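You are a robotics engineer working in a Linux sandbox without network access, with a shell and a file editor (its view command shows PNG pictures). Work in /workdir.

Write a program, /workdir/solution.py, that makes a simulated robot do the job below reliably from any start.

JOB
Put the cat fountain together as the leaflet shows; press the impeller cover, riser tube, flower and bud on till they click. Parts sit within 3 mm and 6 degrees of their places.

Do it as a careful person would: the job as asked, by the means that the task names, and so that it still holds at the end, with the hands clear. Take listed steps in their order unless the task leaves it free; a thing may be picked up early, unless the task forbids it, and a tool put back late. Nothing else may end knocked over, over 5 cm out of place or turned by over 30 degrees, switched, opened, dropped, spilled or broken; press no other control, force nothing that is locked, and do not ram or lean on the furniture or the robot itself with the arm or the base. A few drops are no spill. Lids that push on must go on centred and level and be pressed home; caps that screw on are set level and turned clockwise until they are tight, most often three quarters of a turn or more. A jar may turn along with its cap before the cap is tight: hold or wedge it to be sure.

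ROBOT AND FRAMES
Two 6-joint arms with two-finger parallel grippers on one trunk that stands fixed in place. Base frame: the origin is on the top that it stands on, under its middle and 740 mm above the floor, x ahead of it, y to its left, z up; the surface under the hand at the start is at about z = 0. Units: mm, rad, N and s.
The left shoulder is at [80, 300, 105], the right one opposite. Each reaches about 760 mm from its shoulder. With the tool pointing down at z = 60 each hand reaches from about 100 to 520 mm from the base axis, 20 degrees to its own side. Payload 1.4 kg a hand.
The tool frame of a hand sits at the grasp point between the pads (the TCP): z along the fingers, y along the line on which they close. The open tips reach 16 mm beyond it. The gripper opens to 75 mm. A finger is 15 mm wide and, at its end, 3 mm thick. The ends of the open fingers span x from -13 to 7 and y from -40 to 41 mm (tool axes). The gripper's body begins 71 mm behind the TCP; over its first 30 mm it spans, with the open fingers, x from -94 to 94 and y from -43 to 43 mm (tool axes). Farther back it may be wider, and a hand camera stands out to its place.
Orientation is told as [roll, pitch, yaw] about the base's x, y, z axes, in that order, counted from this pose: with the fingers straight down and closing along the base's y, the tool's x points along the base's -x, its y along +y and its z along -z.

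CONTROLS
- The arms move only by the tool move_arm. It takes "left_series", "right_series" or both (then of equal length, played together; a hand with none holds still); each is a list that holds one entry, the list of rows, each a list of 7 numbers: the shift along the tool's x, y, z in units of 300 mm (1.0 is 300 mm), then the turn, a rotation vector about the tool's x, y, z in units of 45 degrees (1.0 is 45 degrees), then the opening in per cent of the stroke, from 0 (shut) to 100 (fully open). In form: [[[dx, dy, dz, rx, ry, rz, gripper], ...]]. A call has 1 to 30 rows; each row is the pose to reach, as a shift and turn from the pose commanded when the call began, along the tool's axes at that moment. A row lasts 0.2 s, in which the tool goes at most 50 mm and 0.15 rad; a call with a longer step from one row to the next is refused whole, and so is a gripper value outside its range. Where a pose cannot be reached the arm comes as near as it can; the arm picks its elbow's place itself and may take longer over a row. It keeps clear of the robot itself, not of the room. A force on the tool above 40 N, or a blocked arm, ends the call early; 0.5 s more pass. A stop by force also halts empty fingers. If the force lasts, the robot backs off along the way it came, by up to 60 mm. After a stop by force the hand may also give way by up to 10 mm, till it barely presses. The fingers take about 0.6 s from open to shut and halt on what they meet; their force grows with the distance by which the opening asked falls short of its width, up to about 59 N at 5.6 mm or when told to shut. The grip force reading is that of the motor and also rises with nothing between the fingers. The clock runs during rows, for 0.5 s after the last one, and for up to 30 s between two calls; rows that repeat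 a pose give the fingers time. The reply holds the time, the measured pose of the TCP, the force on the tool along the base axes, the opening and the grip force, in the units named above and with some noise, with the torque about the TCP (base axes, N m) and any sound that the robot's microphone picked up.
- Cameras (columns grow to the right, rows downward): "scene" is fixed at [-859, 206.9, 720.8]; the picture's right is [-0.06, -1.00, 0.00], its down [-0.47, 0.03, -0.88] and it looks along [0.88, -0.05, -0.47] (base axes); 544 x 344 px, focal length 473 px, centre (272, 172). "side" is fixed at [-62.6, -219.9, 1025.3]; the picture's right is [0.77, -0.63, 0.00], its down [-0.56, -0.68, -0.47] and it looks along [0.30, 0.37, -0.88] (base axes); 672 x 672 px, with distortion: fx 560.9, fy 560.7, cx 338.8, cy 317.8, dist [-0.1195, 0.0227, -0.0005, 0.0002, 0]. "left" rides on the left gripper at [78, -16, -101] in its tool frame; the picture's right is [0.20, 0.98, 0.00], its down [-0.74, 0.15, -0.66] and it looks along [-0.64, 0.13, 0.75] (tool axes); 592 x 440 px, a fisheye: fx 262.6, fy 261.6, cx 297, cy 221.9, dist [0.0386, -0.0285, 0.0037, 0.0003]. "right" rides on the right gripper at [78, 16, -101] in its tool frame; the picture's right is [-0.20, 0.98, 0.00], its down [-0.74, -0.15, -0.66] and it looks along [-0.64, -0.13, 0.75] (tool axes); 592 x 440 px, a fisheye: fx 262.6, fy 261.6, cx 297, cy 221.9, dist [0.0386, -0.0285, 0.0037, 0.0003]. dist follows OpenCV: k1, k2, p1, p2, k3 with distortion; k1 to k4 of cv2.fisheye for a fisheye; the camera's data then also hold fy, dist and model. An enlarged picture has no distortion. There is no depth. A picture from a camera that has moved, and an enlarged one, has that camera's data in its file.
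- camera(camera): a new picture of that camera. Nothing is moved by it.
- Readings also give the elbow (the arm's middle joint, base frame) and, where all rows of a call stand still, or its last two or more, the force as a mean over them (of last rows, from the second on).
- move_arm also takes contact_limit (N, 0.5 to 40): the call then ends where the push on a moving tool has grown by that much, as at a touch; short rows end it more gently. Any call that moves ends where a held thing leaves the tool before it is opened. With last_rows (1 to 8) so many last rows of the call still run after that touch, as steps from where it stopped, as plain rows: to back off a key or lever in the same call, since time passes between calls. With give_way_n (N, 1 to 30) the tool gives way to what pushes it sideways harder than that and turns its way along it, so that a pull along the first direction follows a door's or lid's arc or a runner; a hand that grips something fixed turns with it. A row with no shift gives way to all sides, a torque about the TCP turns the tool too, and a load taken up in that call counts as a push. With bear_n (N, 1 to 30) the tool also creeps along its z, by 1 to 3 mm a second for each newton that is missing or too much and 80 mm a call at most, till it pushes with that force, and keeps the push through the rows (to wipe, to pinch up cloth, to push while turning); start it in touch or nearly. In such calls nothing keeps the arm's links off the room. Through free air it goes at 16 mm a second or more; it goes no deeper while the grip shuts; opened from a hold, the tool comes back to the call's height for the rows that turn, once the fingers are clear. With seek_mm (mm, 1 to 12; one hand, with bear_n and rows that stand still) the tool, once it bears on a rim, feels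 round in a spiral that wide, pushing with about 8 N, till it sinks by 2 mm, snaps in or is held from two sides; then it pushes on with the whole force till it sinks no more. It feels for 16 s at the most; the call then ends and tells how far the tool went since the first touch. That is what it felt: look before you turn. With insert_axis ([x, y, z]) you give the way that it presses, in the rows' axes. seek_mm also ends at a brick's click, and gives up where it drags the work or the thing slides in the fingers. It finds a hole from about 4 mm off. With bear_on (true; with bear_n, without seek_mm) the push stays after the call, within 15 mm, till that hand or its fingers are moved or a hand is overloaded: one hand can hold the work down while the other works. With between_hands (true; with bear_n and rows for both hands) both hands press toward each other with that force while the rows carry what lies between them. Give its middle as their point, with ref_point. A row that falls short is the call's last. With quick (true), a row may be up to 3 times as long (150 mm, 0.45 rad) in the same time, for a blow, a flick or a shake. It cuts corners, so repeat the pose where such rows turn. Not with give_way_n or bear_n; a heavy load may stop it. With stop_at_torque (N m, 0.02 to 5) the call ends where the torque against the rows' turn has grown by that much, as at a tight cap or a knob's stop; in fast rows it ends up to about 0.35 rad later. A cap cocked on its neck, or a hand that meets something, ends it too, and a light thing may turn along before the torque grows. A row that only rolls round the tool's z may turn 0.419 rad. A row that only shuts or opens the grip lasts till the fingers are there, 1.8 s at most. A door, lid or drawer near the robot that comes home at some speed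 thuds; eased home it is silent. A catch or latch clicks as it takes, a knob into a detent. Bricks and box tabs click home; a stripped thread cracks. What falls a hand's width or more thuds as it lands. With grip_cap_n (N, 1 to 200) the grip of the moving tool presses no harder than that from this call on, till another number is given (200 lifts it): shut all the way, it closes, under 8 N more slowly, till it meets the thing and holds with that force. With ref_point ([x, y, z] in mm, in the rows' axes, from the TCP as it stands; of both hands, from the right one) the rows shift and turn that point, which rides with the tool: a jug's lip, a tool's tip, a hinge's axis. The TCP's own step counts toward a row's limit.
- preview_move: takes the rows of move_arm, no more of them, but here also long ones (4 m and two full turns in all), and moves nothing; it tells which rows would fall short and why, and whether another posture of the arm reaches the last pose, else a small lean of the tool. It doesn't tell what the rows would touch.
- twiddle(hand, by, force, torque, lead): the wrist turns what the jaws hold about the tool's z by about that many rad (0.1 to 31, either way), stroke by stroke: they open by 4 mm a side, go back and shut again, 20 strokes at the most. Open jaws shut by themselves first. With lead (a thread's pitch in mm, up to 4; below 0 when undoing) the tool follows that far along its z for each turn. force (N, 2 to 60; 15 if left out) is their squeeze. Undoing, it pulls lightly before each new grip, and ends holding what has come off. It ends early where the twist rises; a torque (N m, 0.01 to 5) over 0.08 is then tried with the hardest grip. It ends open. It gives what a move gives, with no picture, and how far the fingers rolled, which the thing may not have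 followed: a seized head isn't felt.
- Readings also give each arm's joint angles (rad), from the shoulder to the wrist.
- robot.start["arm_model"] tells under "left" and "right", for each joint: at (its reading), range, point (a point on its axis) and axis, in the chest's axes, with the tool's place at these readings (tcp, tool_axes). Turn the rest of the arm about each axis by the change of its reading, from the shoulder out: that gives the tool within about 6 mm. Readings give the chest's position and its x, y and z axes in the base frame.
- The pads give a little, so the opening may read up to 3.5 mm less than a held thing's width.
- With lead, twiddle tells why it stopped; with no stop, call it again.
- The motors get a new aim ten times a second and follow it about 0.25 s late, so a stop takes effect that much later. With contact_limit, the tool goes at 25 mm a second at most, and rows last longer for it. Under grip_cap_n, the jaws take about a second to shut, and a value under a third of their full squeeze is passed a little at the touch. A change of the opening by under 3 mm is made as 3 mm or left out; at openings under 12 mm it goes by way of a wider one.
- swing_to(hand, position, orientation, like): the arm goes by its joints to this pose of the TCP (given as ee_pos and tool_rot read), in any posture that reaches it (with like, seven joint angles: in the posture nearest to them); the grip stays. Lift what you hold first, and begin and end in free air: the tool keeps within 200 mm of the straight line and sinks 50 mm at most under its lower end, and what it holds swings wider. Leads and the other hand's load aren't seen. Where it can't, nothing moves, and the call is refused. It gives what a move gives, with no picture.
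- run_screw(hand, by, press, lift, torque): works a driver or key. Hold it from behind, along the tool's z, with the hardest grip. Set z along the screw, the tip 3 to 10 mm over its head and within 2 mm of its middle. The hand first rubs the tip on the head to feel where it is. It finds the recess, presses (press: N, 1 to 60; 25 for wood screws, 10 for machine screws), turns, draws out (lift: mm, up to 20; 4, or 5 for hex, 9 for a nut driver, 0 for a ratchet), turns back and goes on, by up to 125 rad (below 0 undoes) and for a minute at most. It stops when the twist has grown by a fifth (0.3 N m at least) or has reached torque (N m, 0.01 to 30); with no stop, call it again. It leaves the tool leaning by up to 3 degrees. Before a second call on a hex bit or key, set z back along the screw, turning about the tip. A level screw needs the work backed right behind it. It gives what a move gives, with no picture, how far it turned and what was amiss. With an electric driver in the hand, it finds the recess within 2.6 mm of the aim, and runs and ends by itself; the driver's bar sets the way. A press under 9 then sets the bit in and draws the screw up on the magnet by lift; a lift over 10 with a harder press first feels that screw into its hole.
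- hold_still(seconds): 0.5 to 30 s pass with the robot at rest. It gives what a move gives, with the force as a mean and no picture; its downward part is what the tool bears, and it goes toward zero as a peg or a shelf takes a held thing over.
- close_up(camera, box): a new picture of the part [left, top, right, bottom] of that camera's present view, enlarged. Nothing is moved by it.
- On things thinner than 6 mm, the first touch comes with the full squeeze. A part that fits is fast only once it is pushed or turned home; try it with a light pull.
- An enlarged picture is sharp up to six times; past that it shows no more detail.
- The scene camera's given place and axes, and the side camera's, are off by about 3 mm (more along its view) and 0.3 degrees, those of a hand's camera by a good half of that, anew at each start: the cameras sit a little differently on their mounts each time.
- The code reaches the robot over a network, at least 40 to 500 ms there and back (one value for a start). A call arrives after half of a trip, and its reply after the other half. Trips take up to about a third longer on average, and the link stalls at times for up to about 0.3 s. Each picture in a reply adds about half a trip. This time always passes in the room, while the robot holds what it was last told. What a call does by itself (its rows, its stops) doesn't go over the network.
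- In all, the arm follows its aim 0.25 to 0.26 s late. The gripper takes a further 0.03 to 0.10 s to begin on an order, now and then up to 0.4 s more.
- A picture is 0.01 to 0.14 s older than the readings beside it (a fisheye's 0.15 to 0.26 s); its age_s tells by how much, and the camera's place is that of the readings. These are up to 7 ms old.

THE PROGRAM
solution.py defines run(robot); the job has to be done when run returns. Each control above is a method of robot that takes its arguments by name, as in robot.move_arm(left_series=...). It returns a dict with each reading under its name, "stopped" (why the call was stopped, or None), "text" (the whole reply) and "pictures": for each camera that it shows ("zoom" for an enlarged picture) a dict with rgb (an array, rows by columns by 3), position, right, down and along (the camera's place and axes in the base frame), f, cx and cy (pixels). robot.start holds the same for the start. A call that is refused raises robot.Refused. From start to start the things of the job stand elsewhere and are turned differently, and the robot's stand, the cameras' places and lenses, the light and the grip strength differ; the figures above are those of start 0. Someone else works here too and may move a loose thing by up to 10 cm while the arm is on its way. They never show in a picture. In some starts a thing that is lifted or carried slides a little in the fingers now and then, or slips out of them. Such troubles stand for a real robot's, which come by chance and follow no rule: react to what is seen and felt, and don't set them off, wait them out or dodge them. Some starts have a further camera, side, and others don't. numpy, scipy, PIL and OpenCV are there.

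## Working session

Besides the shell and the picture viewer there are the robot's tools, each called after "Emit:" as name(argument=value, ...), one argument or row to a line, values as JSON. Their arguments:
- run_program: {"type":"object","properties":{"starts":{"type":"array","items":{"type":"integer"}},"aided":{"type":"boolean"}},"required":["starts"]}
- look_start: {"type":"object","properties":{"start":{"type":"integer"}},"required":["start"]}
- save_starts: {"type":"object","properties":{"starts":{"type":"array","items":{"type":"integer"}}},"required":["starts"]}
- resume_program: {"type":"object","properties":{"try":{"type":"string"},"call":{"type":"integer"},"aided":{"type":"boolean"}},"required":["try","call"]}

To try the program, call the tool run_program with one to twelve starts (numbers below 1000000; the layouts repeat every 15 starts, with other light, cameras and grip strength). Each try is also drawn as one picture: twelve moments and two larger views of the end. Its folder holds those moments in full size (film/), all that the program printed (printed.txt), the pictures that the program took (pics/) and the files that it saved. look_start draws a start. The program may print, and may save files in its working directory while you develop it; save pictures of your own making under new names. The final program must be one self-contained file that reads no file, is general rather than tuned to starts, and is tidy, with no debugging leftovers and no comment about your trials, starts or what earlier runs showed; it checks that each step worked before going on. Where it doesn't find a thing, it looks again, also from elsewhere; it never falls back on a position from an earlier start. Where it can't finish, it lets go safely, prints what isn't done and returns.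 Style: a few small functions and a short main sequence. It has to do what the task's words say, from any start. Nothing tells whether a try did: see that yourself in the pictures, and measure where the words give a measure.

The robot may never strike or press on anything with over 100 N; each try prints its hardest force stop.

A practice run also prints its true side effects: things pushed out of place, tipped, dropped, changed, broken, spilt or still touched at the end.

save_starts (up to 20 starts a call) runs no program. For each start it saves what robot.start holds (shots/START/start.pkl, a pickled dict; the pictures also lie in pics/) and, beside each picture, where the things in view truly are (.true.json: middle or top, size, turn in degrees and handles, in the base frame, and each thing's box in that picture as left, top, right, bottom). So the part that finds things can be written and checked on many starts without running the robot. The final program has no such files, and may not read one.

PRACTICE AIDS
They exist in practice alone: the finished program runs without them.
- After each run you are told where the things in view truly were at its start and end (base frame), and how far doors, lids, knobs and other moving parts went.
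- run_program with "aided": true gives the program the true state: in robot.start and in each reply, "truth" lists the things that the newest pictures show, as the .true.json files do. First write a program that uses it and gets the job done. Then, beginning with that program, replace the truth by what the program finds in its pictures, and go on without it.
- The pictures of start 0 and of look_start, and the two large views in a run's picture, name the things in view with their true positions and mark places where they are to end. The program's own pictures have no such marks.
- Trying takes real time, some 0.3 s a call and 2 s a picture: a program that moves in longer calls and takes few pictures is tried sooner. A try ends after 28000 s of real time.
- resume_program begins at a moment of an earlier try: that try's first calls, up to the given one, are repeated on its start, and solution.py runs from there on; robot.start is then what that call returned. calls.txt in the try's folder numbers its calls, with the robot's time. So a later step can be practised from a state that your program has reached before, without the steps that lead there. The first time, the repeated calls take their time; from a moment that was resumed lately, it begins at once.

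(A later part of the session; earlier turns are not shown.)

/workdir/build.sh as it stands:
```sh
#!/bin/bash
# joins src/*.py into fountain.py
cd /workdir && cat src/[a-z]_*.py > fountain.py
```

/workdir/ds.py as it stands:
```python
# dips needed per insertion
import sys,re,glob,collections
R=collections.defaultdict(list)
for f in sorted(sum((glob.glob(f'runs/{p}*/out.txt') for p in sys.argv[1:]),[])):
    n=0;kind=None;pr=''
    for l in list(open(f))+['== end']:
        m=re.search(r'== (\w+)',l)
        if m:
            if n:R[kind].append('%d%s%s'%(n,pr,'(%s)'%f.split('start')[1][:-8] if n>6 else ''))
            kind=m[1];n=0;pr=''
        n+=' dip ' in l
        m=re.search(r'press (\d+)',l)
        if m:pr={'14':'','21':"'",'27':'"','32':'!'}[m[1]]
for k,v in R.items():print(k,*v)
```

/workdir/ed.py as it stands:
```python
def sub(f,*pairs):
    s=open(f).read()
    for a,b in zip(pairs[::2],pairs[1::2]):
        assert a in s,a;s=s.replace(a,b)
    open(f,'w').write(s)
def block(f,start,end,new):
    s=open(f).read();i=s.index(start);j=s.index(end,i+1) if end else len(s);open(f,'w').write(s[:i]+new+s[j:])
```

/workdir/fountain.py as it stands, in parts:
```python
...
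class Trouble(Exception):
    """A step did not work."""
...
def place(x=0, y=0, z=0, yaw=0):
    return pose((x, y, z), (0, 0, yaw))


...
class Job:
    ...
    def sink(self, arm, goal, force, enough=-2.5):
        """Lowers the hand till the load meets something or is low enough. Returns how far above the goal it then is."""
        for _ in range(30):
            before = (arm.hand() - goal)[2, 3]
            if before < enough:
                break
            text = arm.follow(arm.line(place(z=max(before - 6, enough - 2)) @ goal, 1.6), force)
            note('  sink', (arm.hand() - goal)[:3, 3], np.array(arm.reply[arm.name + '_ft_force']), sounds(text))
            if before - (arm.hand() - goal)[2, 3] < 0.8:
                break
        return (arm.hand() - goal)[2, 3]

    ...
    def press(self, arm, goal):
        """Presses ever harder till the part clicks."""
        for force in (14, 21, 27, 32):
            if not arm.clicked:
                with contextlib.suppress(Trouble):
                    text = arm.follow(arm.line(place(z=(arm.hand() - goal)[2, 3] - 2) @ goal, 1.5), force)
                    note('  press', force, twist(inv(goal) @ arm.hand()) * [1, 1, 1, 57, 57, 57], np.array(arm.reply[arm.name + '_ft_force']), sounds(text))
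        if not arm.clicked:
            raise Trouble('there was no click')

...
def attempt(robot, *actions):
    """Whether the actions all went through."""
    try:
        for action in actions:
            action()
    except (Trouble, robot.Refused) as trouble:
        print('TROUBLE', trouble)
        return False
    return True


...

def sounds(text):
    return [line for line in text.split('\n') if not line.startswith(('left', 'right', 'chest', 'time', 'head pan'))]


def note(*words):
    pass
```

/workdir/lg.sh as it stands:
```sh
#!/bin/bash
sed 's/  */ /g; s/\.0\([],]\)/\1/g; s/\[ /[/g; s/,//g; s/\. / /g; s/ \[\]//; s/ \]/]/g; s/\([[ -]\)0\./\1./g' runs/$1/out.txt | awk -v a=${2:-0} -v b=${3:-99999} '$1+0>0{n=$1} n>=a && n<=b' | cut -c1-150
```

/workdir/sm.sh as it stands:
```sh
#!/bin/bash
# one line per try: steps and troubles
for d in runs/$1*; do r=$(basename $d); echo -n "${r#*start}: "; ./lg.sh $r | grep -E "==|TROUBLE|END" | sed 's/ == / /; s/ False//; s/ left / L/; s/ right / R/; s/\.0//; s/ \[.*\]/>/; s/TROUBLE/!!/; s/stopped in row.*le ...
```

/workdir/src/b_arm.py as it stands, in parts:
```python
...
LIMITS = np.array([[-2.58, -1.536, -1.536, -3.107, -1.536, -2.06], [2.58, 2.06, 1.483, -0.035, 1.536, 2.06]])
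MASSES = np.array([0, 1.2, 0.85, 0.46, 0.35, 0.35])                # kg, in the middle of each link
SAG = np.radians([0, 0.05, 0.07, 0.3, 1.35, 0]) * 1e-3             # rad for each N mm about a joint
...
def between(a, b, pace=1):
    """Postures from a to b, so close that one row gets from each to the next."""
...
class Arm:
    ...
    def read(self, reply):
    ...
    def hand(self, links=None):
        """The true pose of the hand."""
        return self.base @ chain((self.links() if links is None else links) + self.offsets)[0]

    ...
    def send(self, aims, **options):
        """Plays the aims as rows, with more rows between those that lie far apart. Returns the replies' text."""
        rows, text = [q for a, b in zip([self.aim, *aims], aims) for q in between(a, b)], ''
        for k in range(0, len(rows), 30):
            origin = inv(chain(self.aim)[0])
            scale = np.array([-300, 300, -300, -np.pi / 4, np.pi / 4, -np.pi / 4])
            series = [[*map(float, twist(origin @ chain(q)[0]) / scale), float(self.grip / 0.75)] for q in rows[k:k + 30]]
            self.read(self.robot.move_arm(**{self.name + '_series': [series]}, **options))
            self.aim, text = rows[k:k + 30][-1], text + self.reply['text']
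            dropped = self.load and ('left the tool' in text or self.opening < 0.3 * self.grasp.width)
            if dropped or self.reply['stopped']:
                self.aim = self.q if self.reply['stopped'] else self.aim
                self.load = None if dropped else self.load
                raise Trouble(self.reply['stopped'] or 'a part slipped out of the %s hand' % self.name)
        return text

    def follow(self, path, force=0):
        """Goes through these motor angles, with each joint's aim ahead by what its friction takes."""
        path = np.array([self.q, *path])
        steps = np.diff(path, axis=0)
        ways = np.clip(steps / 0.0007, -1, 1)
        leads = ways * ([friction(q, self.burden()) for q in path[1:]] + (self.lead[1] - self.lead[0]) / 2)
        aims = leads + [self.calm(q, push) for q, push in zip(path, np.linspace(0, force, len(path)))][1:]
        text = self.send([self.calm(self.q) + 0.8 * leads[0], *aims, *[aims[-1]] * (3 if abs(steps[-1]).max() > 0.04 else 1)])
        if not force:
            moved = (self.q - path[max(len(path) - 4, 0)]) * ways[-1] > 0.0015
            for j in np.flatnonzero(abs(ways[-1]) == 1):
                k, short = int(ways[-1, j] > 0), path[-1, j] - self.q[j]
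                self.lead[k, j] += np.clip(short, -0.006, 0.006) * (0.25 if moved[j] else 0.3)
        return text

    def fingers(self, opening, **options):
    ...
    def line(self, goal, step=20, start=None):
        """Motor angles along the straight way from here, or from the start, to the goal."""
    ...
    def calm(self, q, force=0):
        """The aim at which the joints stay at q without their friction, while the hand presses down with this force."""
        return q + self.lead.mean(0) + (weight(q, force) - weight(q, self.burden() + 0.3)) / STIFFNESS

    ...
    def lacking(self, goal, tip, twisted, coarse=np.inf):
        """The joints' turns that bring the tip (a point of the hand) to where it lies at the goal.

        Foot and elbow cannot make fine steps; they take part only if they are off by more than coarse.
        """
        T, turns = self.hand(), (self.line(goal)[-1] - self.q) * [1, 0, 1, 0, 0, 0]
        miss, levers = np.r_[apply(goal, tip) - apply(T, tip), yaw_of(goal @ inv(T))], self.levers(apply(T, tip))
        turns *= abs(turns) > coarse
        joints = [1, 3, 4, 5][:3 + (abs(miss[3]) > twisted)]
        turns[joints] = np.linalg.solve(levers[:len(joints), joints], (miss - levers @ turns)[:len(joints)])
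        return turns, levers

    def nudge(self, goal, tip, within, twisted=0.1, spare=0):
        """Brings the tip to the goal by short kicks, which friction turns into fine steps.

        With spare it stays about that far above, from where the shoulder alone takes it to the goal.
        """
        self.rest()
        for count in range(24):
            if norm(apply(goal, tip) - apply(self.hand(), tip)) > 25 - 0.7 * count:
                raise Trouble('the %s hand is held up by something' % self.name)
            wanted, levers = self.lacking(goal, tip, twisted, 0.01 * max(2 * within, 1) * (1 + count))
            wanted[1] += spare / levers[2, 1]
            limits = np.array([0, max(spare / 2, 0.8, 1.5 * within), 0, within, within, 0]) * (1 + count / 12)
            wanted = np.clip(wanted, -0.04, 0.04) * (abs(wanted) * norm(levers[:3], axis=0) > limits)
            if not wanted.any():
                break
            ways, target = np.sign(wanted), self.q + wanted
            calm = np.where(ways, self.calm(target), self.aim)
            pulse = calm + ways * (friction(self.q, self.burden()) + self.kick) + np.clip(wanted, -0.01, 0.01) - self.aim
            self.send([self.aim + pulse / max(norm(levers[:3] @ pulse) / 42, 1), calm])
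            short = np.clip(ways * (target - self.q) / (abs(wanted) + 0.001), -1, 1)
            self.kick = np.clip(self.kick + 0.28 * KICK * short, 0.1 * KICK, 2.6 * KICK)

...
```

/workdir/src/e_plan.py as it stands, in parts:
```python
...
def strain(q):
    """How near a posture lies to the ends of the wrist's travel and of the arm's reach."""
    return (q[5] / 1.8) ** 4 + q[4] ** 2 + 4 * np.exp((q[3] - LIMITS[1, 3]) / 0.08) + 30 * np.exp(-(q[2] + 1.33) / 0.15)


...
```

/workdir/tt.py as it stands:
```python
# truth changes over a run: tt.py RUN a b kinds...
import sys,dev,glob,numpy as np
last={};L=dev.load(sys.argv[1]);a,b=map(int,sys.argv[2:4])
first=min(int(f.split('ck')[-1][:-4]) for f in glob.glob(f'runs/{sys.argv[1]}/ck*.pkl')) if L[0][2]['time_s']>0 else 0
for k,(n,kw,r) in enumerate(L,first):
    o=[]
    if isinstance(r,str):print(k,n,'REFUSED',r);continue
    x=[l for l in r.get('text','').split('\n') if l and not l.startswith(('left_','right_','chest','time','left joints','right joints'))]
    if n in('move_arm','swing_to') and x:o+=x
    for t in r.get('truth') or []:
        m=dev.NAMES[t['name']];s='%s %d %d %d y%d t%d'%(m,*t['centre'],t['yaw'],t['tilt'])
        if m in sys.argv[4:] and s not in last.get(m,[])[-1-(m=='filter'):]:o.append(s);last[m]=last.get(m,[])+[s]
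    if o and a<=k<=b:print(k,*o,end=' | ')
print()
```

```bash
cd /workdir && cat > /tmp/e1.py <<'EOF'
from ed import *
sub('src/b_arm.py',"        turns *= abs(turns) > coarse\n","        turns *= abs(turns) * [1, 1, min(self.q[2] - STRAIGHT, 1), 1, 1, 1] > coarse\n",
"calm = np.where(ways, self.calm(target), self.aim)","calm = self.calm(target) + (ways == 0) * np.clip(self.aim - self.calm(target), -0.006, 0.006)",
"MASSES = ","STRAIGHT = -1.33                                                   # the elbow's angle at full stretch\nMASSES = ")
sub('src/e_plan.py',"np.exp(-(q[2] + 1.33) / 0.15)","np.exp((STRAIGHT - q[2]) / 0.15)")
EOF
PYTHONPATH=. python /tmp/e1.py && ./build.sh; echo 1 0 > upto.txt
```

```text
(no output)
```

Emit:
resume_program(
  try="031_start53",
  call=48,
  aided=true,
)

```text
start 53: the program ran to its end; ended at 236 s after 84 calls; force stops 0; side effects: none; picture: runs/033_start53/film.png
truly, at the start (base frame, mm): fountain basin middle [385.0, 182.0, 48.0], turned -139.0 degrees; fountain pump middle [612.0, 215.0, 22.0], turned -29.0 degrees; pump impeller middle [597.0, 145.0, 14.0], turned -48.0 degrees; sponge sleeve middle [757.0, 545.0, 12.0], turned -78.0 degrees; filter deck middle [475.0, 426.0, 11.0], turned -13.0 degrees; carbon filter middle [190.0, -246.0, 8.0], turned 149.0 degrees; carbon filter middle [19.0, -167.0, 8.0], turned -153.0 degrees; drinking dish middle [167.0, 64.0, 13.0], turned -140.0 degrees; impeller cover middle [488.0, 71.0, 11.0], turned 22.0 degrees; riser tube middle [280.0, -81.0, 53.0], turned -132.0 degrees; flower bud middle [538.0, 22.0, 9.0], turned 156.0 degrees; drying stand middle [302.0, -58.0, 12.0], turned -132.0 degrees; leaflet middle [745.0, 29.0, 133.0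], turned -136.0 degrees
truly, at the end (base frame, mm): fountain basin middle [385.0, 182.0, 48.0], turned -139.0 degrees; fountain pump middle [401.0, 196.0, 30.0], turned -139.0 degrees; pump impeller middle [597.0, 145.0, 14.0], turned -48.0 degrees; sponge sleeve middle [629.0, 555.0, 12.0], turned -80.0 degrees; filter deck middle [475.0, 426.0, 11.0], turned -13.0 degrees; carbon filter middle [190.0, -246.0, 8.0], turned 149.0 degrees; carbon filter middle [19.0, -167.0, 8.0], turned -153.0 degrees; drinking dish middle [167.0, 64.0, 13.0], turned -140.0 degrees; impeller cover middle [488.0, 71.0, 11.0], turned 22.0 degrees; riser tube middle [280.0, -81.0, 53.0], turned -132.0 degrees; flower spout middle [617.0, 502.0, 15.0], turned 131.0 degrees; flower bud middle [538.0, 22.0, 9.0], turned 156.0 degrees; drying stand middle [302.0, -58.0, 12.0], turned -132.0 degrees; leaflet middle [745.0, 29.0, 133.0], turned -136.0 degrees
```

```bash
cd /workdir && ./lg.sh 033_start53; python tt.py 033_start53 48 82 sleeve
```

```text
48 == drag sleeve left 60.0 [-140.9 23.3 -0]
52 fit sleeve .81 moved [-.1 -2.4 -3 0 -.3 -.1] err [1.7 -3.1 .2] true [757 545 12] 0
58 entry [0 1.2 -.4]
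59 fit sleeve .75 moved [-.4 -.2 .5 0 -.3 -.1] err [1.3 -3.3 .8] true [757 545 12] 0
63 entry [.5 .2 .9]
71 drag from [.2 .8 1.5]
72 pinched 3.0
74 dragged 3.0 [1.7 1.4 3.4]
77 fit sleeve .82 moved [12.3 -11.3 1.1 .1 -.3 .3] err [.6 -1.3 1.8] true [629 555 12] 0
77 == pump left 32.0 [288 324.]
82 fit pump .73 moved [-4.8 -.8 2.6 .1 -.5 -.3] err [-.6 .3 2.5] true [612 215 22] 0
84 fit pump .64 moved [.7 .1 1.2 .3 -.8 -.1] err [-.1 .1 3.6] true [612 215 22] 0
87 at [.3 -.1 -.3]
88 gripped 41.8
93 fit pump .63 moved [-1.1 -0 -1.4 -0 .3 -.2] err [-.8 .1 1] true [290 323 52] 0
93 fit pump .63 moved [-1.2 -.1 -1.4 -.1 .3 -.3] err [-.8 .1 1] true [290 323 52] 0
93 held [-1.6 -0 -.7 -.2 .3 -.2]
95 sink [.1 .5 1.1] [-2.9 -.1 4.7]
96 sink [.8 .9 1] [-3.2 .9 8.7]
99 == pump left .0 False
103 fit pump .76 moved [-.1 0 1.3 -0 -.3 .1] err [-.6 -.6 1.4] true [290 325 22] 0
105 fit pump .75 moved [.8 -0 -0 0 -.5 .1] err [-0 -.3 1.3] true [290 325 22] 0
107 at [-.5 -.1 -1.1]
108 gripped 41.8
114 fit pump .73 moved [-1.1 .2 .2 -0 .1 -.1] err [1.3 1.7 1.4] true [400 196 78] 1
114 fit pump .73 moved [-1.1 .1 .2 -0 .1 -.2] err [1.3 1.7 1.5] true [400 196 78] 1
114 held [-1.1 .2 .2 -0 .1 -.1]
115 fit basin .78 moved [-.9 -.8 .1 .1 -.2 0] err [.9 .9 .6] true [385 182 48] 0
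118 fit pump .72 moved [-.4 -.1 .2 .1 .3 .1] err [.9 1.4 2] true [401 196 39] 0
118 fit pump .72 moved [-.4 -.1 .2 .1 .3 .1] err [.9 1.4 2] true [401 196 39] 0
118 held [-.2 -.1 .2 .1 .3 .1]
119 fit basin .65 moved [.1 -.2 -.1 -.2 -.1 0] err [.9 .6 .5] true [385 182 48] 0
125 dip [0 .] 0 [-1 .2 -3.8] .78 [-3 .6 .8]
126 sink [-.4 .6 -6.1] [5.1 -1.8 2.1]
127 sink [.2 .9 .6] [3.9 -.4 11]
128 sink [-0 .3 .5] [1.3 -.4 8.7]
131 fit pump .73 moved [-.7 -.2 1.5 .2 -.1 .1] err [1 1.1 2] true [401 196 30] 0
132 off [-.7 -.2 1.5 .4 -0 .1]
END 1
48 sleeve 757 545 12 y-78 t0 | 72 sleeve 758 541 25 y-95 t44 | 73 sleeve 653 559 26 y-94 t44 | 74 sleeve 618 564 26 y-94 t44 | 75 sleeve 629 555 12 y-80 t0 | 
```

```bash
cd /workdir && cat > /tmp/e1.py <<'EOF'
from ed import *
sub('src/g_act.py',"text = arm.follow(arm.line(place(z=max(before","arm.follow(arm.line(place(z=max(before",
"text = arm.follow(arm.line(place(z=(arm.hand()","arm.follow(arm.line(place(z=(arm.hand()","sounds(text))","arm.clicked or '')",
"print('TROUBLE', trouble)","print('Setback:', trouble)")
block('src/g_act.py','def sounds','def note','')
sub('src/b_arm.py',"""that lie far apart. Returns the replies' text.\"\"\"
        rows, text = [q for a, b in zip([self.aim, *aims], aims) for q in between(a, b)], ''""","""that lie far apart.\"\"\"
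        rows = [q for a, b in zip([self.aim, *aims], aims) for q in between(a, b)]""",
"""            self.aim, text = rows[k:k + 30][-1], text + self.reply['text']
            dropped = self.load and ('left the tool' in text or self.opening < 0.3 * self.grasp.width)
            if dropped or self.reply['stopped']:
                self.aim = self.q if self.reply['stopped'] else self.aim
                self.load = None if dropped else self.load
                raise Trouble(self.reply['stopped'] or 'a part slipped out of the %s hand' % self.name)
        return text
""","""            self.aim = self.q if self.reply['stopped'] else rows[k:k + 30][-1]
            if self.load and ('left the tool' in self.reply['text'] or self.opening < 0.3 * self.grasp.width):
                part, self.load = self.load, None
                raise Trouble('the %s slipped out of the fingers' % part.kind)
            if self.reply['stopped']:
                raise Trouble(self.reply['stopped'])
""","        text = self.send([self.calm(self.q) + 0.8","        self.send([self.calm(self.q) + 0.8","""(0.25 if moved[j] else 0.3)
        return text
""","""(0.25 if moved[j] else 0.3)
""")
sub('sm.sh','TROUBLE|END','TROUBLE|Setback|END','s/TROUBLE/!!/;','s/TROUBLE/!!/; s/Setback:/!!/;')
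EOF
PYTHONPATH=. python /tmp/e1.py && ./build.sh && cat > final.sh <<'EOF'
#!/bin/bash
# fountain.py without its notes -> final.py
cd /workdir && ./build.sh && python - <<'PY'
import re
s=open('fountain.py').read()
s=s[:s.index('\n\ndef note')]
s=re.sub(r'(?m)^ +note\(.*\n','',s)
open('final.py','w').write(s);compile(s,'final','exec')
PY
EOF
chmod +x final.sh && ./final.sh && wc final.py && tail -22 final.py; echo 11 3 > upto.txt
```

```text
 1423 10180 76023 final.py
    return held


def attempt(robot, *actions):
    """Whether the actions all went through."""
    try:
        for action in actions:
            action()
    except (Trouble, robot.Refused) as trouble:
        print('Setback:', trouble)
        return False
    return True


def run(robot):
    job = Job(robot)
    afresh = job.retreat, job.survey, job.unload, job.fit_next
    while len(job.seated) < len(STEPS):
        if not (job.seated and attempt(robot, job.fit_next) or any(attempt(robot, *afresh) for _ in range(TRIES))):
            print('Not in place:', ', '.join(step.kind for step in STEPS[len(job.seated):]))
            break
    any(attempt(robot, job.unload, job.retreat) for _ in range(TRIES))
```

Emit:
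run_program(
  starts=[68,69,70,71,72,73,74,75,76,78,82,83],
  aided=true,
)

```text
start 68: the program ran to its end; ended at 1075 s after 515 calls; force stops 0; side effects: none; picture: runs/034_start68/film.png
truly, at the start (base frame, mm): fountain basin middle [385.0, 182.0, 48.0], turned -139.0 degrees; fountain pump middle [612.0, 215.0, 22.0], turned -29.0 degrees; pump impeller middle [597.0, 145.0, 14.0], turned -48.0 degrees; sponge sleeve middle [757.0, 545.0, 12.0], turned -78.0 degrees; filter deck middle [475.0, 426.0, 11.0], turned -13.0 degrees; carbon filter middle [190.0, -246.0, 8.0], turned 149.0 degrees; carbon filter middle [19.0, -167.0, 8.0], turned -153.0 degrees; drinking dish middle [167.0, 64.0, 13.0], turned -140.0 degrees; impeller cover middle [488.0, 71.0, 11.0], turned 22.0 degrees; riser tube middle [280.0, -81.0, 53.0], turned -132.0 degrees; flower spout middle [617.0, 502.0, 15.0], turned 131.0 degrees; flower bud middle [538.0, 22.0, 9.0], turned 156.0 degrees; drying stand middle [302.0, -58.0, 12.0], turned -132.0 degrees; leaflet middle [745.0, 29.0, 133.0], turned -136.0 degrees
truly, at the end (base frame, mm): fountain basin middle [385.0, 182.0, 48.0], turned -139.0 degrees; fountain pump middle [400.0, 196.0, 30.0], turned -139.0 degrees; pump impeller middle [411.0, 206.0, 41.0], turned 175.0 degrees; sponge sleeve middle [433.0, 232.0, 60.0], turned -40.0 degrees; filter deck middle [475.0, 426.0, 11.0], turned -13.0 degrees; carbon filter middle [190.0, -246.0, 8.0], turned 149.0 degrees; carbon filter middle [19.0, -167.0, 8.0], turned -153.0 degrees; drinking dish middle [167.0, 64.0, 13.0], turned -140.0 degrees; impeller cover middle [411.0, 206.0, 49.0], turned 174.0 degrees; riser tube middle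 [280.0, -81.0, 53.0], turned -132.0 degrees; flower spout middle [614.0, 501.0, 15.0], turned 129.0 degrees; flower bud middle [538.0, 22.0, 9.0], turned 156.0 degrees; drying stand middle [302.0, -58.0, 12.0], turned -132.0 degrees

start 69: the program ran to its end; ended at 1031 s after 558 calls; force stops 0; side effects: none; picture: runs/034_start69/film.png
truly, at the start (base frame, mm): fountain basin middle [333.0, 74.0, 48.0], turned -39.0 degrees; fountain pump middle [233.0, 213.0, 22.0], turned 61.0 degrees; pump impeller middle [399.0, -83.0, 14.0], turned 61.0 degrees; sponge sleeve middle [597.0, 260.0, 12.0], turned -38.0 degrees; filter deck middle [352.0, 360.0, 11.0], turned -6.0 degrees; carbon filter middle [195.0, -276.0, 8.0], turned 64.0 degrees; carbon filter middle [14.0, -165.0, 8.0], turned -19.0 degrees; drinking dish middle [154.0, -46.0, 13.0], turned -130.0 degrees; impeller cover middle [460.0, 118.0, 11.0], turned -38.0 degrees; riser tube middle [251.0, -143.0, 53.0], turned -127.0 degrees; flower spout middle [729.0, 285.0, 15.0], turned -34.0 degrees; flower bud middle [133.0, -343.0, 9.0], turned -118.0 degrees; drying stand middle [270.0, -117.0, 12.0], turned -127.0 degrees; leaflet middle [572.0, -107.0, 133.0], turned -133.0 degrees
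truly, at the end (base frame, mm): fountain basin middle [333.0, 74.0, 48.0], turned -39.0 degrees; fountain pump middle [315.0, 87.0, 30.0], turned -39.0 degrees; pump impeller middle [303.0, 96.0, 41.0], turned 82.0 degrees; sponge sleeve middle [303.0, 96.0, 50.0], turned -119.0 degrees; filter deck middle [331.0, 74.0, 77.0], turned -39.0 degrees; carbon filter middle [373.0, 40.0, 78.0], turned 88.0 degrees; carbon filter middle [14.0, -165.0, 8.0], turned -19.0 degrees; drinking dish middle [154.0, -46.0, 13.0], turned -130.0 degrees; riser tube middle [331.0, 74.0, 85.0], turned -108.0 degrees; flower spout middle [729.0, 285.0, 15.0], turned -34.0 degrees; flower bud middle [133.0, -343.0, 9.0], turned -118.0 degrees; drying stand middle [272.0, -118.0, 12.0], turned -125.0 degrees

start 70: the program ran to its end; ended at 1229 s after 691 calls; force stops 0; side effects: none; picture: runs/034_start70/film.png
truly, at the start (base frame, mm): fountain basin middle [394.0, 152.0, 48.0], turned 36.0 degrees; fountain pump middle [587.0, 516.0, 22.0], turned 19.0 degrees; pump impeller middle [476.0, -51.0, 14.0], turned -90.0 degrees; sponge sleeve middle [719.0, 282.0, 12.0], turned 148.0 degrees; filter deck middle [454.0, 403.0, 11.0], turned -64.0 degrees; carbon filter middle [137.0, -77.0, 8.0], turned 152.0 degrees; carbon filter middle [199.0, -146.0, 8.0], turned -84.0 degrees; drinking dish middle [216.0, 29.0, 13.0], turned -49.0 degrees; impeller cover middle [596.0, 272.0, 11.0], turned 107.0 degrees; riser tube middle [314.0, -87.0, 53.0], turned -136.0 degrees; flower spout middle [818.0, 459.0, 15.0], turned 116.0 degrees; flower bud middle [48.0, -75.0, 9.0], turned -84.0 degrees; drying stand middle [337.0, -64.0, 12.0], turned -136.0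 degrees; leaflet middle [747.0, 53.0, 133.0], turned -135.0 degrees
truly, at the end (base frame, mm): fountain basin middle [394.0, 152.0, 48.0], turned 36.0 degrees; fountain pump middle [376.0, 139.0, 30.0], turned 36.0 degrees; pump impeller middle [364.0, 130.0, 41.0], turned -176.0 degrees; sponge sleeve middle [363.0, 130.0, 50.0], turned 178.0 degrees; filter deck middle [393.0, 152.0, 77.0], turned -144.0 degrees; carbon filter middle [349.0, 119.0, 78.0], turned -51.0 degrees; carbon filter middle [436.0, 184.0, 78.0], turned 25.0 degrees; drinking dish middle [393.0, 152.0, 103.0], turned 37.0 degrees; impeller cover middle [364.0, 130.0, 49.0], turned 27.0 degrees; riser tube middle [393.0, 151.0, 85.0], turned -99.0 degrees; flower spout middle [393.0, 151.0, 135.0], turned 76.0 degrees; flower bud middle [393.0, 151.0, 151.0], turned 149.0 degrees; drying stand middle [338.0, -66.0, 12.0], turned -134.0 degrees

start 71: the program ran to its end; ended at 2308 s after 1316 calls; force stops 0; side effects: cf dish is still touched; picture: runs/034_start71/film.png
truly, at the start (base frame, mm): fountain basin middle [272.0, 82.0, 48.0], turned 179.0 degrees; fountain pump middle [428.0, 240.0, 22.0], turned -107.0 degrees; pump impeller middle [487.0, -265.0, 14.0], turned -75.0 degrees; sponge sleeve middle [192.0, 523.0, 12.0], turned 99.0 degrees; filter deck middle [244.0, 308.0, 11.0], turned 28.0 degrees; carbon filter middle [487.0, 57.0, 8.0], turned 153.0 degrees; carbon filter middle [523.0, -128.0, 8.0], turned -50.0 degrees; drinking dish middle [259.0, -157.0, 13.0], turned -108.0 degrees; impeller cover middle [460.0, 367.0, 11.0], turned 124.0 degrees; riser tube middle [423.0, -133.0, 53.0], turned -91.0 degrees; flower spout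 middle [459.0, 490.0, 15.0], turned -113.0 degrees; flower bud middle [472.0, -334.0, 9.0], turned -21.0 degrees; drying stand middle [424.0, -101.0, 12.0], turned -91.0 degrees; leaflet middle [631.0, 330.0, 133.0], turned -97.0 degrees
truly, at the end (base frame, mm): fountain basin middle [272.0, 82.0, 48.0], turned 179.0 degrees; fountain pump middle [293.0, 82.0, 30.0], turned -180.0 degrees; pump impeller middle [309.0, 82.0, 41.0], turned 12.0 degrees; sponge sleeve middle [308.0, 81.0, 50.0], turned 57.0 degrees; filter deck middle [273.0, 82.0, 77.0], turned -1.0 degrees; carbon filter middle [219.0, 83.0, 78.0], turned -133.0 degrees; carbon filter middle [326.0, 80.0, 78.0], turned -51.0 degrees; drinking dish middle [274.0, 83.0, 171.0], turned 2.0 degrees; impeller cover middle [308.0, 82.0, 49.0], turned 15.0 degrees; riser tube middle [272.0, 82.0, 85.0], turned -59.0 degrees; flower spout middle [459.0, 490.0, 15.0], turned -113.0 degrees; flower bud middle [472.0, -334.0, 9.0], turned -21.0 degrees; drying stand middle [425.0, -101.0, 12.0], turned -90.0 degrees; leaflet middle [631.0, 330.0, 133.0], turned -97.0 degrees

start 72: the program ran to its end; ended at 1194 s after 661 calls; force stops 0; side effects: none; picture: runs/034_start72/film.png
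truly, at the start (base frame, mm): fountain basin middle [245.0, 77.0, 48.0], turned -82.0 degrees; fountain pump middle [402.0, 139.0, 22.0], turned -170.0 degrees; pump impeller middle [410.0, -300.0, 14.0], turned -119.0 degrees; sponge sleeve middle [500.0, 409.0, 12.0], turned -25.0 degrees; filter deck middle [228.0, 346.0, 11.0], turned -82.0 degrees; carbon filter middle [422.0, -440.0, 8.0], turned 4.0 degrees; carbon filter middle [505.0, -228.0, 8.0], turned 75.0 degrees; drinking dish middle [245.0, -156.0, 13.0], turned -101.0 degrees; impeller cover middle [458.0, 522.0, 11.0], turned 170.0 degrees; riser tube middle [384.0, -177.0, 53.0], turned -109.0 degrees; flower spout middle [432.0, 318.0, 15.0], turned -74.0 degrees; flower bud middle [138.0, -364.0, 9.0], turned -7.0 degrees; drying stand middle [395.0, -147.0, 12.0], turned -109.0 degrees; leaflet middle [600.0, 40.0, 133.0], turned -99.0 degrees
truly, at the end (base frame, mm): fountain basin middle [245.0, 77.0, 48.0], turned -82.0 degrees; fountain pump middle [241.0, 97.0, 30.0], turned -82.0 degrees; pump impeller middle [239.0, 111.0, 41.0], turned -22.0 degrees; sponge sleeve middle [239.0, 111.0, 50.0], turned -102.0 degrees; filter deck middle [244.0, 76.0, 77.0], turned -82.0 degrees; carbon filter middle [251.0, 22.0, 78.0], turned 132.0 degrees; carbon filter middle [238.0, 130.0, 78.0], turned -143.0 degrees; drinking dish middle [245.0, 76.0, 103.0], turned -82.0 degrees; impeller cover middle [239.0, 111.0, 49.0], turned -12.0 degrees; flower spout middle [244.0, 76.0, 135.0], turned -132.0 degrees; flower bud middle [138.0, -364.0, 9.0], turned -7.0 degrees; drying stand middle [396.0, -148.0, 12.0], turned -108.0 degrees

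start 73: the program ran to its end; ended at 989 s after 508 calls; force stops 0; side effects: none; picture: runs/034_start73/film.png
truly, at the start (base frame, mm): fountain basin middle [218.0, 212.0, 48.0], turned 179.0 degrees; fountain pump middle [375.0, 491.0, 22.0], turned 77.0 degrees; pump impeller middle [389.0, 328.0, 14.0], turned 160.0 degrees; sponge sleeve middle [391.0, 609.0, 12.0], turned 39.0 degrees; filter deck middle [189.0, 493.0, 11.0], turned 129.0 degrees; carbon filter middle [648.0, 14.0, 8.0], turned -148.0 degrees; carbon filter middle [600.0, -70.0, 8.0], turned -162.0 degrees; drinking dish middle [182.0, -1.0, 13.0], turned -85.0 degrees; impeller cover middle [419.0, 681.0, 11.0], turned -148.0 degrees; riser tube middle [369.0, 48.0, 53.0], turned -98.0 degrees; flower spout middle [287.0, 698.0, 15.0], turned 23.0 degrees; flower bud middle [425.0, -92.0, 9.0], turned -74.0 degrees; leaflet middle [608.0, 352.0, 133.0], turned -85.0 degrees; drying stand middle [374.0, 80.0, 12.0], turned -98.0 degrees
truly, at the end (base frame, mm): fountain basin middle [218.0, 212.0, 48.0], turned 178.0 degrees; fountain pump middle [240.0, 212.0, 30.0], turned 178.0 degrees; pump impeller middle [254.0, 212.0, 41.0], turned 83.0 degrees; sponge sleeve middle [255.0, 213.0, 50.0], turned -6.0 degrees; filter deck middle [218.0, 213.0, 77.0], turned -2.0 degrees; carbon filter middle [648.0, 14.0, 8.0], turned -148.0 degrees; carbon filter middle [164.0, 214.0, 78.0], turned -118.0 degrees; drinking dish middle [182.0, -1.0, 13.0], turned -85.0 degrees; impeller cover middle [255.0, 212.0, 49.0], turned -180.0 degrees; riser tube middle [219.0, 213.0, 85.0], turned -158.0 degrees; flower spout middle [287.0, 698.0, 15.0], turned 23.0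 degrees; flower bud middle [425.0, -92.0, 9.0], turned -74.0 degrees; drying stand middle [375.0, 78.0, 12.0], turned -97.0 degrees; leaflet middle [608.0, 352.0, 133.0], turned -85.0 degrees

start 74: the program ran to its end; ended at 1280 s after 742 calls; force stops 0; side effects: none; picture: runs/034_start74/film.png
truly, at the start (base frame, mm): fountain basin middle [423.0, 232.0, 48.0], turned 47.0 degrees; fountain pump middle [608.0, 254.0, 22.0], turned 52.0 degrees; pump impeller middle [419.0, -102.0, 14.0], turned 82.0 degrees; sponge sleeve middle [727.0, 289.0, 12.0], turned -167.0 degrees; filter deck middle [477.0, 519.0, 11.0], turned -171.0 degrees; carbon filter middle [155.0, -137.0, 8.0], turned -175.0 degrees; carbon filter middle [397.0, -247.0, 8.0], turned -1.0 degrees; drinking dish middle [244.0, 56.0, 13.0], turned -120.0 degrees; impeller cover middle [497.0, 95.0, 11.0], turned 87.0 degrees; riser tube middle [337.0, -78.0, 53.0], turned -123.0 degrees; flower spout middle [749.0, 479.0, 15.0], turned 50.0 degrees; flower bud middle [108.0, 122.0, 9.0], turned -136.0 degrees; drying stand middle [355.0, -51.0, 12.0], turned -123.0 degrees; leaflet middle [689.0, 3.0, 133.0], turned -132.0 degrees
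truly, at the end (base frame, mm): fountain basin middle [423.0, 232.0, 48.0], turned 47.0 degrees; fountain pump middle [408.0, 216.0, 30.0], turned 47.0 degrees; pump impeller middle [398.0, 205.0, 41.0], turned 26.0 degrees; sponge sleeve middle [398.0, 205.0, 50.0], turned -96.0 degrees; filter deck middle [422.0, 231.0, 77.0], turned -134.0 degrees; carbon filter middle [459.0, 269.0, 78.0], turned -54.0 degrees; carbon filter middle [384.0, 192.0, 78.0], turned 62.0 degrees; drinking dish middle [423.0, 231.0, 103.0], turned -133.0 degrees; impeller cover middle [398.0, 205.0, 49.0], turned -99.0 degrees; riser tube middle [422.0, 232.0, 85.0], turned -79.0 degrees; flower spout middle [422.0, 232.0, 135.0], turned 40.0 degrees; flower bud middle [422.0, 232.0, 151.0], turned -103.0 degrees; drying stand middle [355.0, -52.0, 12.0], turned -122.0 degrees

start 75: the program ran to its end; ended at 1278 s after 660 calls; force stops 0; side effects: none; picture: runs/034_start75/film.png
truly, at the start (base frame, mm): fountain basin middle [325.0, 162.0, 48.0], turned 81.0 degrees; fountain pump middle [599.0, 182.0, 22.0], turned -67.0 degrees; pump impeller middle [403.0, 12.0, 14.0], turned 173.0 degrees; sponge sleeve middle [678.0, 407.0, 12.0], turned -2.0 degrees; filter deck middle [503.0, 331.0, 11.0], turned -130.0 degrees; carbon filter middle [205.0, -207.0, 8.0], turned 1.0 degrees; carbon filter middle [-3.0, -149.0, 8.0], turned 156.0 degrees; drinking dish middle [141.0, -64.0, 13.0], turned -135.0 degrees; impeller cover middle [496.0, 84.0, 11.0], turned -98.0 degrees; riser tube middle [273.0, -149.0, 53.0], turned -123.0 degrees; flower spout middle [763.0, 460.0, 15.0], turned -174.0 degrees; flower bud middle [217.0, -287.0, 9.0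], turned -126.0 degrees; drying stand middle [290.0, -122.0, 12.0], turned -123.0 degrees; leaflet middle [652.0, -2.0, 133.0], turned -143.0 degrees
truly, at the end (base frame, mm): fountain basin middle [325.0, 162.0, 48.0], turned 81.0 degrees; fountain pump middle [321.0, 142.0, 30.0], turned 80.0 degrees; pump impeller middle [318.0, 127.0, 41.0], turned -83.0 degrees; sponge sleeve middle [318.0, 127.0, 50.0], turned 59.0 degrees; filter deck middle [324.0, 163.0, 77.0], turned -99.0 degrees; carbon filter middle [315.0, 109.0, 78.0], turned 68.0 degrees; carbon filter middle [333.0, 217.0, 78.0], turned 56.0 degrees; drinking dish middle [325.0, 162.0, 103.0], turned -99.0 degrees; impeller cover middle [319.0, 127.0, 49.0], turned 139.0 degrees; riser tube middle [325.0, 162.0, 85.0], turned -89.0 degrees; flower spout middle [325.0, 162.0, 135.0], turned 147.0 degrees; flower bud middle [325.0, 162.0, 151.0], turned 14.0 degrees; drying stand middle [291.0, -123.0, 12.0], turned -122.0 degrees

start 76: the program ran to its end; ended at 624 s after 333 calls; force stops 0; side effects: cf deck is still touched; picture: runs/034_start76/film.png
truly, at the start (base frame, mm): fountain basin middle [314.0, 285.0, 48.0], turned 146.0 degrees; fountain pump middle [552.0, 226.0, 22.0], turned 173.0 degrees; pump impeller middle [87.0, -39.0, 14.0], turned -170.0 degrees; sponge sleeve middle [565.0, 337.0, 12.0], turned -45.0 degrees; filter deck middle [582.0, 535.0, 11.0], turned -145.0 degrees; carbon filter middle [323.0, -210.0, 8.0], turned 81.0 degrees; carbon filter middle [169.0, -203.0, 8.0], turned 122.0 degrees; drinking dish middle [194.0, 95.0, 13.0], turned -146.0 degrees; impeller cover middle [672.0, 436.0, 11.0], turned 4.0 degrees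; riser tube middle [347.0, 36.0, 53.0], turned -137.0 degrees; flower spout middle [667.0, 331.0, 15.0], turned 114.0 degrees; flower bud middle [46.0, -127.0, 9.0], turned -147.0 degrees; drying stand middle [370.0, 58.0, 12.0], turned -137.0 degrees; leaflet middle [616.0, 40.0, 133.0], turned -132.0 degrees
truly, at the end (base frame, mm): fountain basin middle [314.0, 285.0, 48.0], turned 146.0 degrees; fountain pump middle [331.0, 272.0, 30.0], turned 146.0 degrees; pump impeller middle [342.0, 264.0, 41.0], turned -132.0 degrees; sponge sleeve middle [343.0, 263.0, 50.0], turned -64.0 degrees; filter deck middle [219.0, 404.0, 208.0], turned -148.0 degrees; carbon filter middle [323.0, -210.0, 8.0], turned 81.0 degrees; carbon filter middle [169.0, -203.0, 8.0], turned 122.0 degrees; drinking dish middle [194.0, 95.0, 13.0], turned -146.0 degrees; impeller cover middle [343.0, 264.0, 49.0], turned -33.0 degrees; riser tube middle [313.0, 284.0, 85.0], turned -66.0 degrees; flower spout middle [667.0, 331.0, 15.0], turned 114.0 degrees; flower bud middle [46.0, -127.0, 9.0], turned -147.0 degrees; drying stand middle [371.0, 57.0, 12.0], turned -136.0 degrees

start 78: the program ran to its end; ended at 941 s after 490 calls; force stops 0; side effects: none; picture: runs/034_start78/film.png
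truly, at the start (base frame, mm): fountain basin middle [231.0, 143.0, 48.0], turned -1.0 degrees; fountain pump middle [429.0, 106.0, 22.0], turned 95.0 degrees; pump impeller middle [422.0, 211.0, 14.0], turned 131.0 degrees; sponge sleeve middle [343.0, 558.0, 12.0], turned -5.0 degrees; filter deck middle [300.0, 386.0, 11.0], turned -86.0 degrees; carbon filter middle [527.0, -46.0, 8.0], turned -74.0 degrees; carbon filter middle [509.0, -184.0, 8.0], turned -79.0 degrees; drinking dish middle [256.0, -113.0, 13.0], turned -100.0 degrees; impeller cover middle [176.0, 279.0, 11.0], turned 29.0 degrees; riser tube middle [411.0, -107.0, 53.0], turned -96.0 degrees; flower spout middle [173.0, 593.0, 15.0], turned 30.0 degrees; flower bud middle [498.0, -328.0, 9.0], turned -49.0 degrees; leaflet middle [609.0, 269.0, 133.0], turned -92.0 degrees; drying stand middle [414.0, -75.0, 12.0], turned -96.0 degrees
truly, at the end (base frame, mm): fountain basin middle [231.0, 143.0, 48.0], turned -1.0 degrees; fountain pump middle [211.0, 143.0, 30.0], turned -1.0 degrees; pump impeller middle [196.0, 143.0, 41.0], turned -167.0 degrees; sponge sleeve middle [196.0, 143.0, 50.0], turned -82.0 degrees; filter deck middle [231.0, 143.0, 77.0], turned 179.0 degrees; carbon filter middle [284.0, 142.0, 78.0], turned -92.0 degrees; carbon filter middle [176.0, 143.0, 78.0], turned -82.0 degrees; drinking dish middle [232.0, 143.0, 103.0], turned -1.0 degrees; impeller cover middle [196.0, 143.0, 49.0], turned -16.0 degrees; riser tube middle [232.0, 142.0, 85.0], turned -52.0 degrees; flower spout middle [232.0, 142.0, 135.0], turned -85.0 degrees; flower bud middle [232.0, 142.0, 151.0], turned 23.0 degrees; leaflet middle [609.0, 269.0, 133.0], turned -92.0 degrees; drying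 stand middle [415.0, -75.0, 12.0], turned -96.0 degrees

start 82: the program ran to its end; ended at 979 s after 566 calls; force stops 0; side effects: none; picture: runs/034_start82/film.png
truly, at the start (base frame, mm): fountain basin middle [328.0, -218.0, 48.0], turned 26.0 degrees; fountain pump middle [510.0, -12.0, 22.0], turned -155.0 degrees; pump impeller middle [500.0, -221.0, 14.0], turned 151.0 degrees; sponge sleeve middle [319.0, 238.0, 12.0], turned 58.0 degrees; filter deck middle [189.0, 30.0, 11.0], turned 153.0 degrees; carbon filter middle [585.0, -669.0, 8.0], turned -15.0 degrees; carbon filter middle [525.0, -334.0, 8.0], turned 152.0 degrees; drinking dish middle [212.0, -467.0, 13.0], turned 77.0 degrees; impeller cover middle [372.0, 43.0, 11.0], turned -140.0 degrees; riser tube middle [456.0, -486.0, 53.0], turned -52.0 degrees; flower spout middle [588.0, 147.0, 15.0], turned 129.0 degrees; flower bud middle [422.0, -641.0, 9.0], turned -5.0 degrees; drying stand middle [437.0, -460.0, 12.0], turned -52.0 degrees
truly, at the end (base frame, mm): fountain basin middle [328.0, -218.0, 48.0], turned 26.0 degrees; fountain pump middle [309.0, -228.0, 30.0], turned 26.0 degrees; pump impeller middle [295.0, -235.0, 41.0], turned -113.0 degrees; sponge sleeve middle [295.0, -234.0, 50.0], turned 64.0 degrees; filter deck middle [328.0, -219.0, 77.0], turned 25.0 degrees; carbon filter middle [375.0, -196.0, 78.0], turned 54.0 degrees; carbon filter middle [278.0, -241.0, 78.0], turned -92.0 degrees; drinking dish middle [328.0, -219.0, 103.0], turned -154.0 degrees; impeller cover middle [295.0, -235.0, 49.0], turned -74.0 degrees; riser tube middle [328.0, -219.0, 85.0], turned 50.0 degrees; flower spout middle [328.0, -219.0, 135.0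], turned 62.0 degrees; flower bud middle [328.0, -219.0, 151.0], turned 61.0 degrees; drying stand middle [441.0, -462.0, 12.0], turned -51.0 degrees

start 83: the program ran to its end; ended at 939 s after 497 calls; force stops 0; side effects: none; picture: runs/034_start83/film.png
truly, at the start (base frame, mm): fountain basin middle [385.0, 182.0, 48.0], turned -139.0 degrees; fountain pump middle [612.0, 215.0, 22.0], turned -29.0 degrees; pump impeller middle [597.0, 145.0, 14.0], turned -48.0 degrees; sponge sleeve middle [757.0, 545.0, 12.0], turned -78.0 degrees; filter deck middle [475.0, 426.0, 11.0], turned -13.0 degrees; carbon filter middle [190.0, -246.0, 8.0], turned 149.0 degrees; carbon filter middle [19.0, -167.0, 8.0], turned -153.0 degrees; drinking dish middle [167.0, 64.0, 13.0], turned -140.0 degrees; impeller cover middle [488.0, 71.0, 11.0], turned 22.0 degrees; riser tube middle [280.0, -81.0, 53.0], turned -132.0 degrees; flower spout middle [617.0, 502.0, 15.0], turned 131.0 degrees; flower bud middle [538.0, 22.0, 9.0], turned 156.0 degrees; drying stand middle [302.0, -58.0, 12.0], turned -132.0 degrees; leaflet middle [745.0, 29.0, 133.0], turned -136.0 degrees
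truly, at the end (base frame, mm): fountain basin middle [385.0, 182.0, 48.0], turned -139.0 degrees; fountain pump middle [399.0, 196.0, 30.0], turned -139.0 degrees; pump impeller middle [411.0, 206.0, 41.0], turned 178.0 degrees; sponge sleeve middle [772.0, 531.0, 23.0], turned -117.0 degrees; filter deck middle [475.0, 426.0, 11.0], turned -13.0 degrees; carbon filter middle [190.0, -246.0, 8.0], turned 149.0 degrees; carbon filter middle [19.0, -167.0, 8.0], turned -153.0 degrees; drinking dish middle [167.0, 64.0, 13.0], turned -140.0 degrees; impeller cover middle [411.0, 205.0, 49.0], turned 47.0 degrees; riser tube middle [280.0, -81.0, 53.0], turned -132.0 degrees; flower spout middle [617.0, 502.0, 15.0], turned 131.0 degrees; flower bud middle [538.0, 22.0, 9.0], turned 156.0 degrees; drying stand middle [302.0, -58.0, 12.0], turned -132.0 degrees
```

```bash
cd /workdir; cat > sm.sh <<'EOF'
#!/bin/bash
# one line per try: the steps that had troubles
for d in runs/$1*; do r=$(basename $d); echo -n "${r#*start}: "; ./lg.sh $r | grep -E "==|TROUBLE|Setback|END" | grep --no-group-separator -B1 -E "TROUBLE|Setback|END" | sed 's/ == / /; s/ False//; s/ left / L/; s/ right / R/; s/\.0//; s/ \[.*\]/>/; s/TROUBLE/!!/; s/Setback:/!!/; s/ the / /g' | tr '\n' ';'; echo; done
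EOF
./sm.sh 034; python ds.py 034
```

```text
68: 181 cover L12;!! cover is not where it was;321 sleeve L12;!! sleeve slipped out of fingers;422 sleeve L6;!! sleeve is not where it was;!! there is no way to stand sleeve up;!! there is no way to stand sleeve up;END 3;
69: 265 deck L12;!! tube is not where it was;391 filter R18;!! Rhand is held up by something;445 filter R18;!! Rhand is held up by something;498 filter R18;!! Rhand is held up by something;551 filter R18;!! Rhand is held up by something;END 7;
70: 68 pump L32>;!! Lhand is held up by something;650 bud L10;END 11;
71: 113 cover L12;!! cover is not where it was;409 dish L18;!! dish does not go into its place;742 dish L12;!! dish does not go into its place;1039 dish L12;!! dish does not go into its place;1295 dish L10;!! tube is not where it was;END 8;
72: 489 bud R20;!! Rhand is held up by something;542 bud R20;!! Rhand is held up by something;594 bud R20;!! Rhand is held up by something;646 bud R20;!! Rhand is held up by something;END 10;
73: 369 filter L50>;!! stopped in row 30 (left hand): arm was blocked (upper arm on something outside); commanded pose is now measured one;415 filter L50>;!! stopped in row 30 (left hand): arm was blocked (upper arm on something outside); commanded pose is now measured one;461 filter L50>;!! stopped in row 30 (left hand): arm was blocked (upper arm on something outside); commanded pose is now measured one;507 filter L50>;!! stopped in row 30 (left hand): arm was blocked (upper arm on something outside); commanded pose is now measured one;END 7;
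74: 69 pump L32>;!! Lhand is held up by something;151 pump L;!! pump is not where it was;705 bud L12;END 11;
75: 48 drag flower L56>;!! flower is not where it was;621 bud L12;END 11;
76: 246 deck L32;!! tube is not where it was;!! basin is not to be seen;!! basin is not to be seen;!! basin is not to be seen;END 5;
78: 447 bud R32;END 11;
82: 531 bud R18;END 11;
83: 48 drag sleeve L60>;!! sleeve is not where it was;138 drag sleeve L60>;!! sleeve is not where it was;322 cover L12;!! there is no way to stand sleeve up;!! there is no way to stand sleeve up;!! there is no way to stand sleeve up;!! there is no way to stand sleeve up;END 3;
pump 2 1 1 1 1 1 1 1 1 1 1 2
impeller 1 1 1 1 1 1 1 1 1 1 1 1
cover 2' 4' 4' 2 4' 2' 2' 2 2' 4' 3 2'
tube 1' 1 1 1 1 1' 1' 1' 1 1'
deck 3 2 6 2 8(73) 3 5 2 3
filter 1 1 1 1 1 1 1 1 1 2 1 1 1 2 1 1
dish 2 52(71) 54(71) 42(71) 2 3 4 4 2
flower 2' 3' 6' 1' 4' 1'
bud 1 1 2 3 1
```

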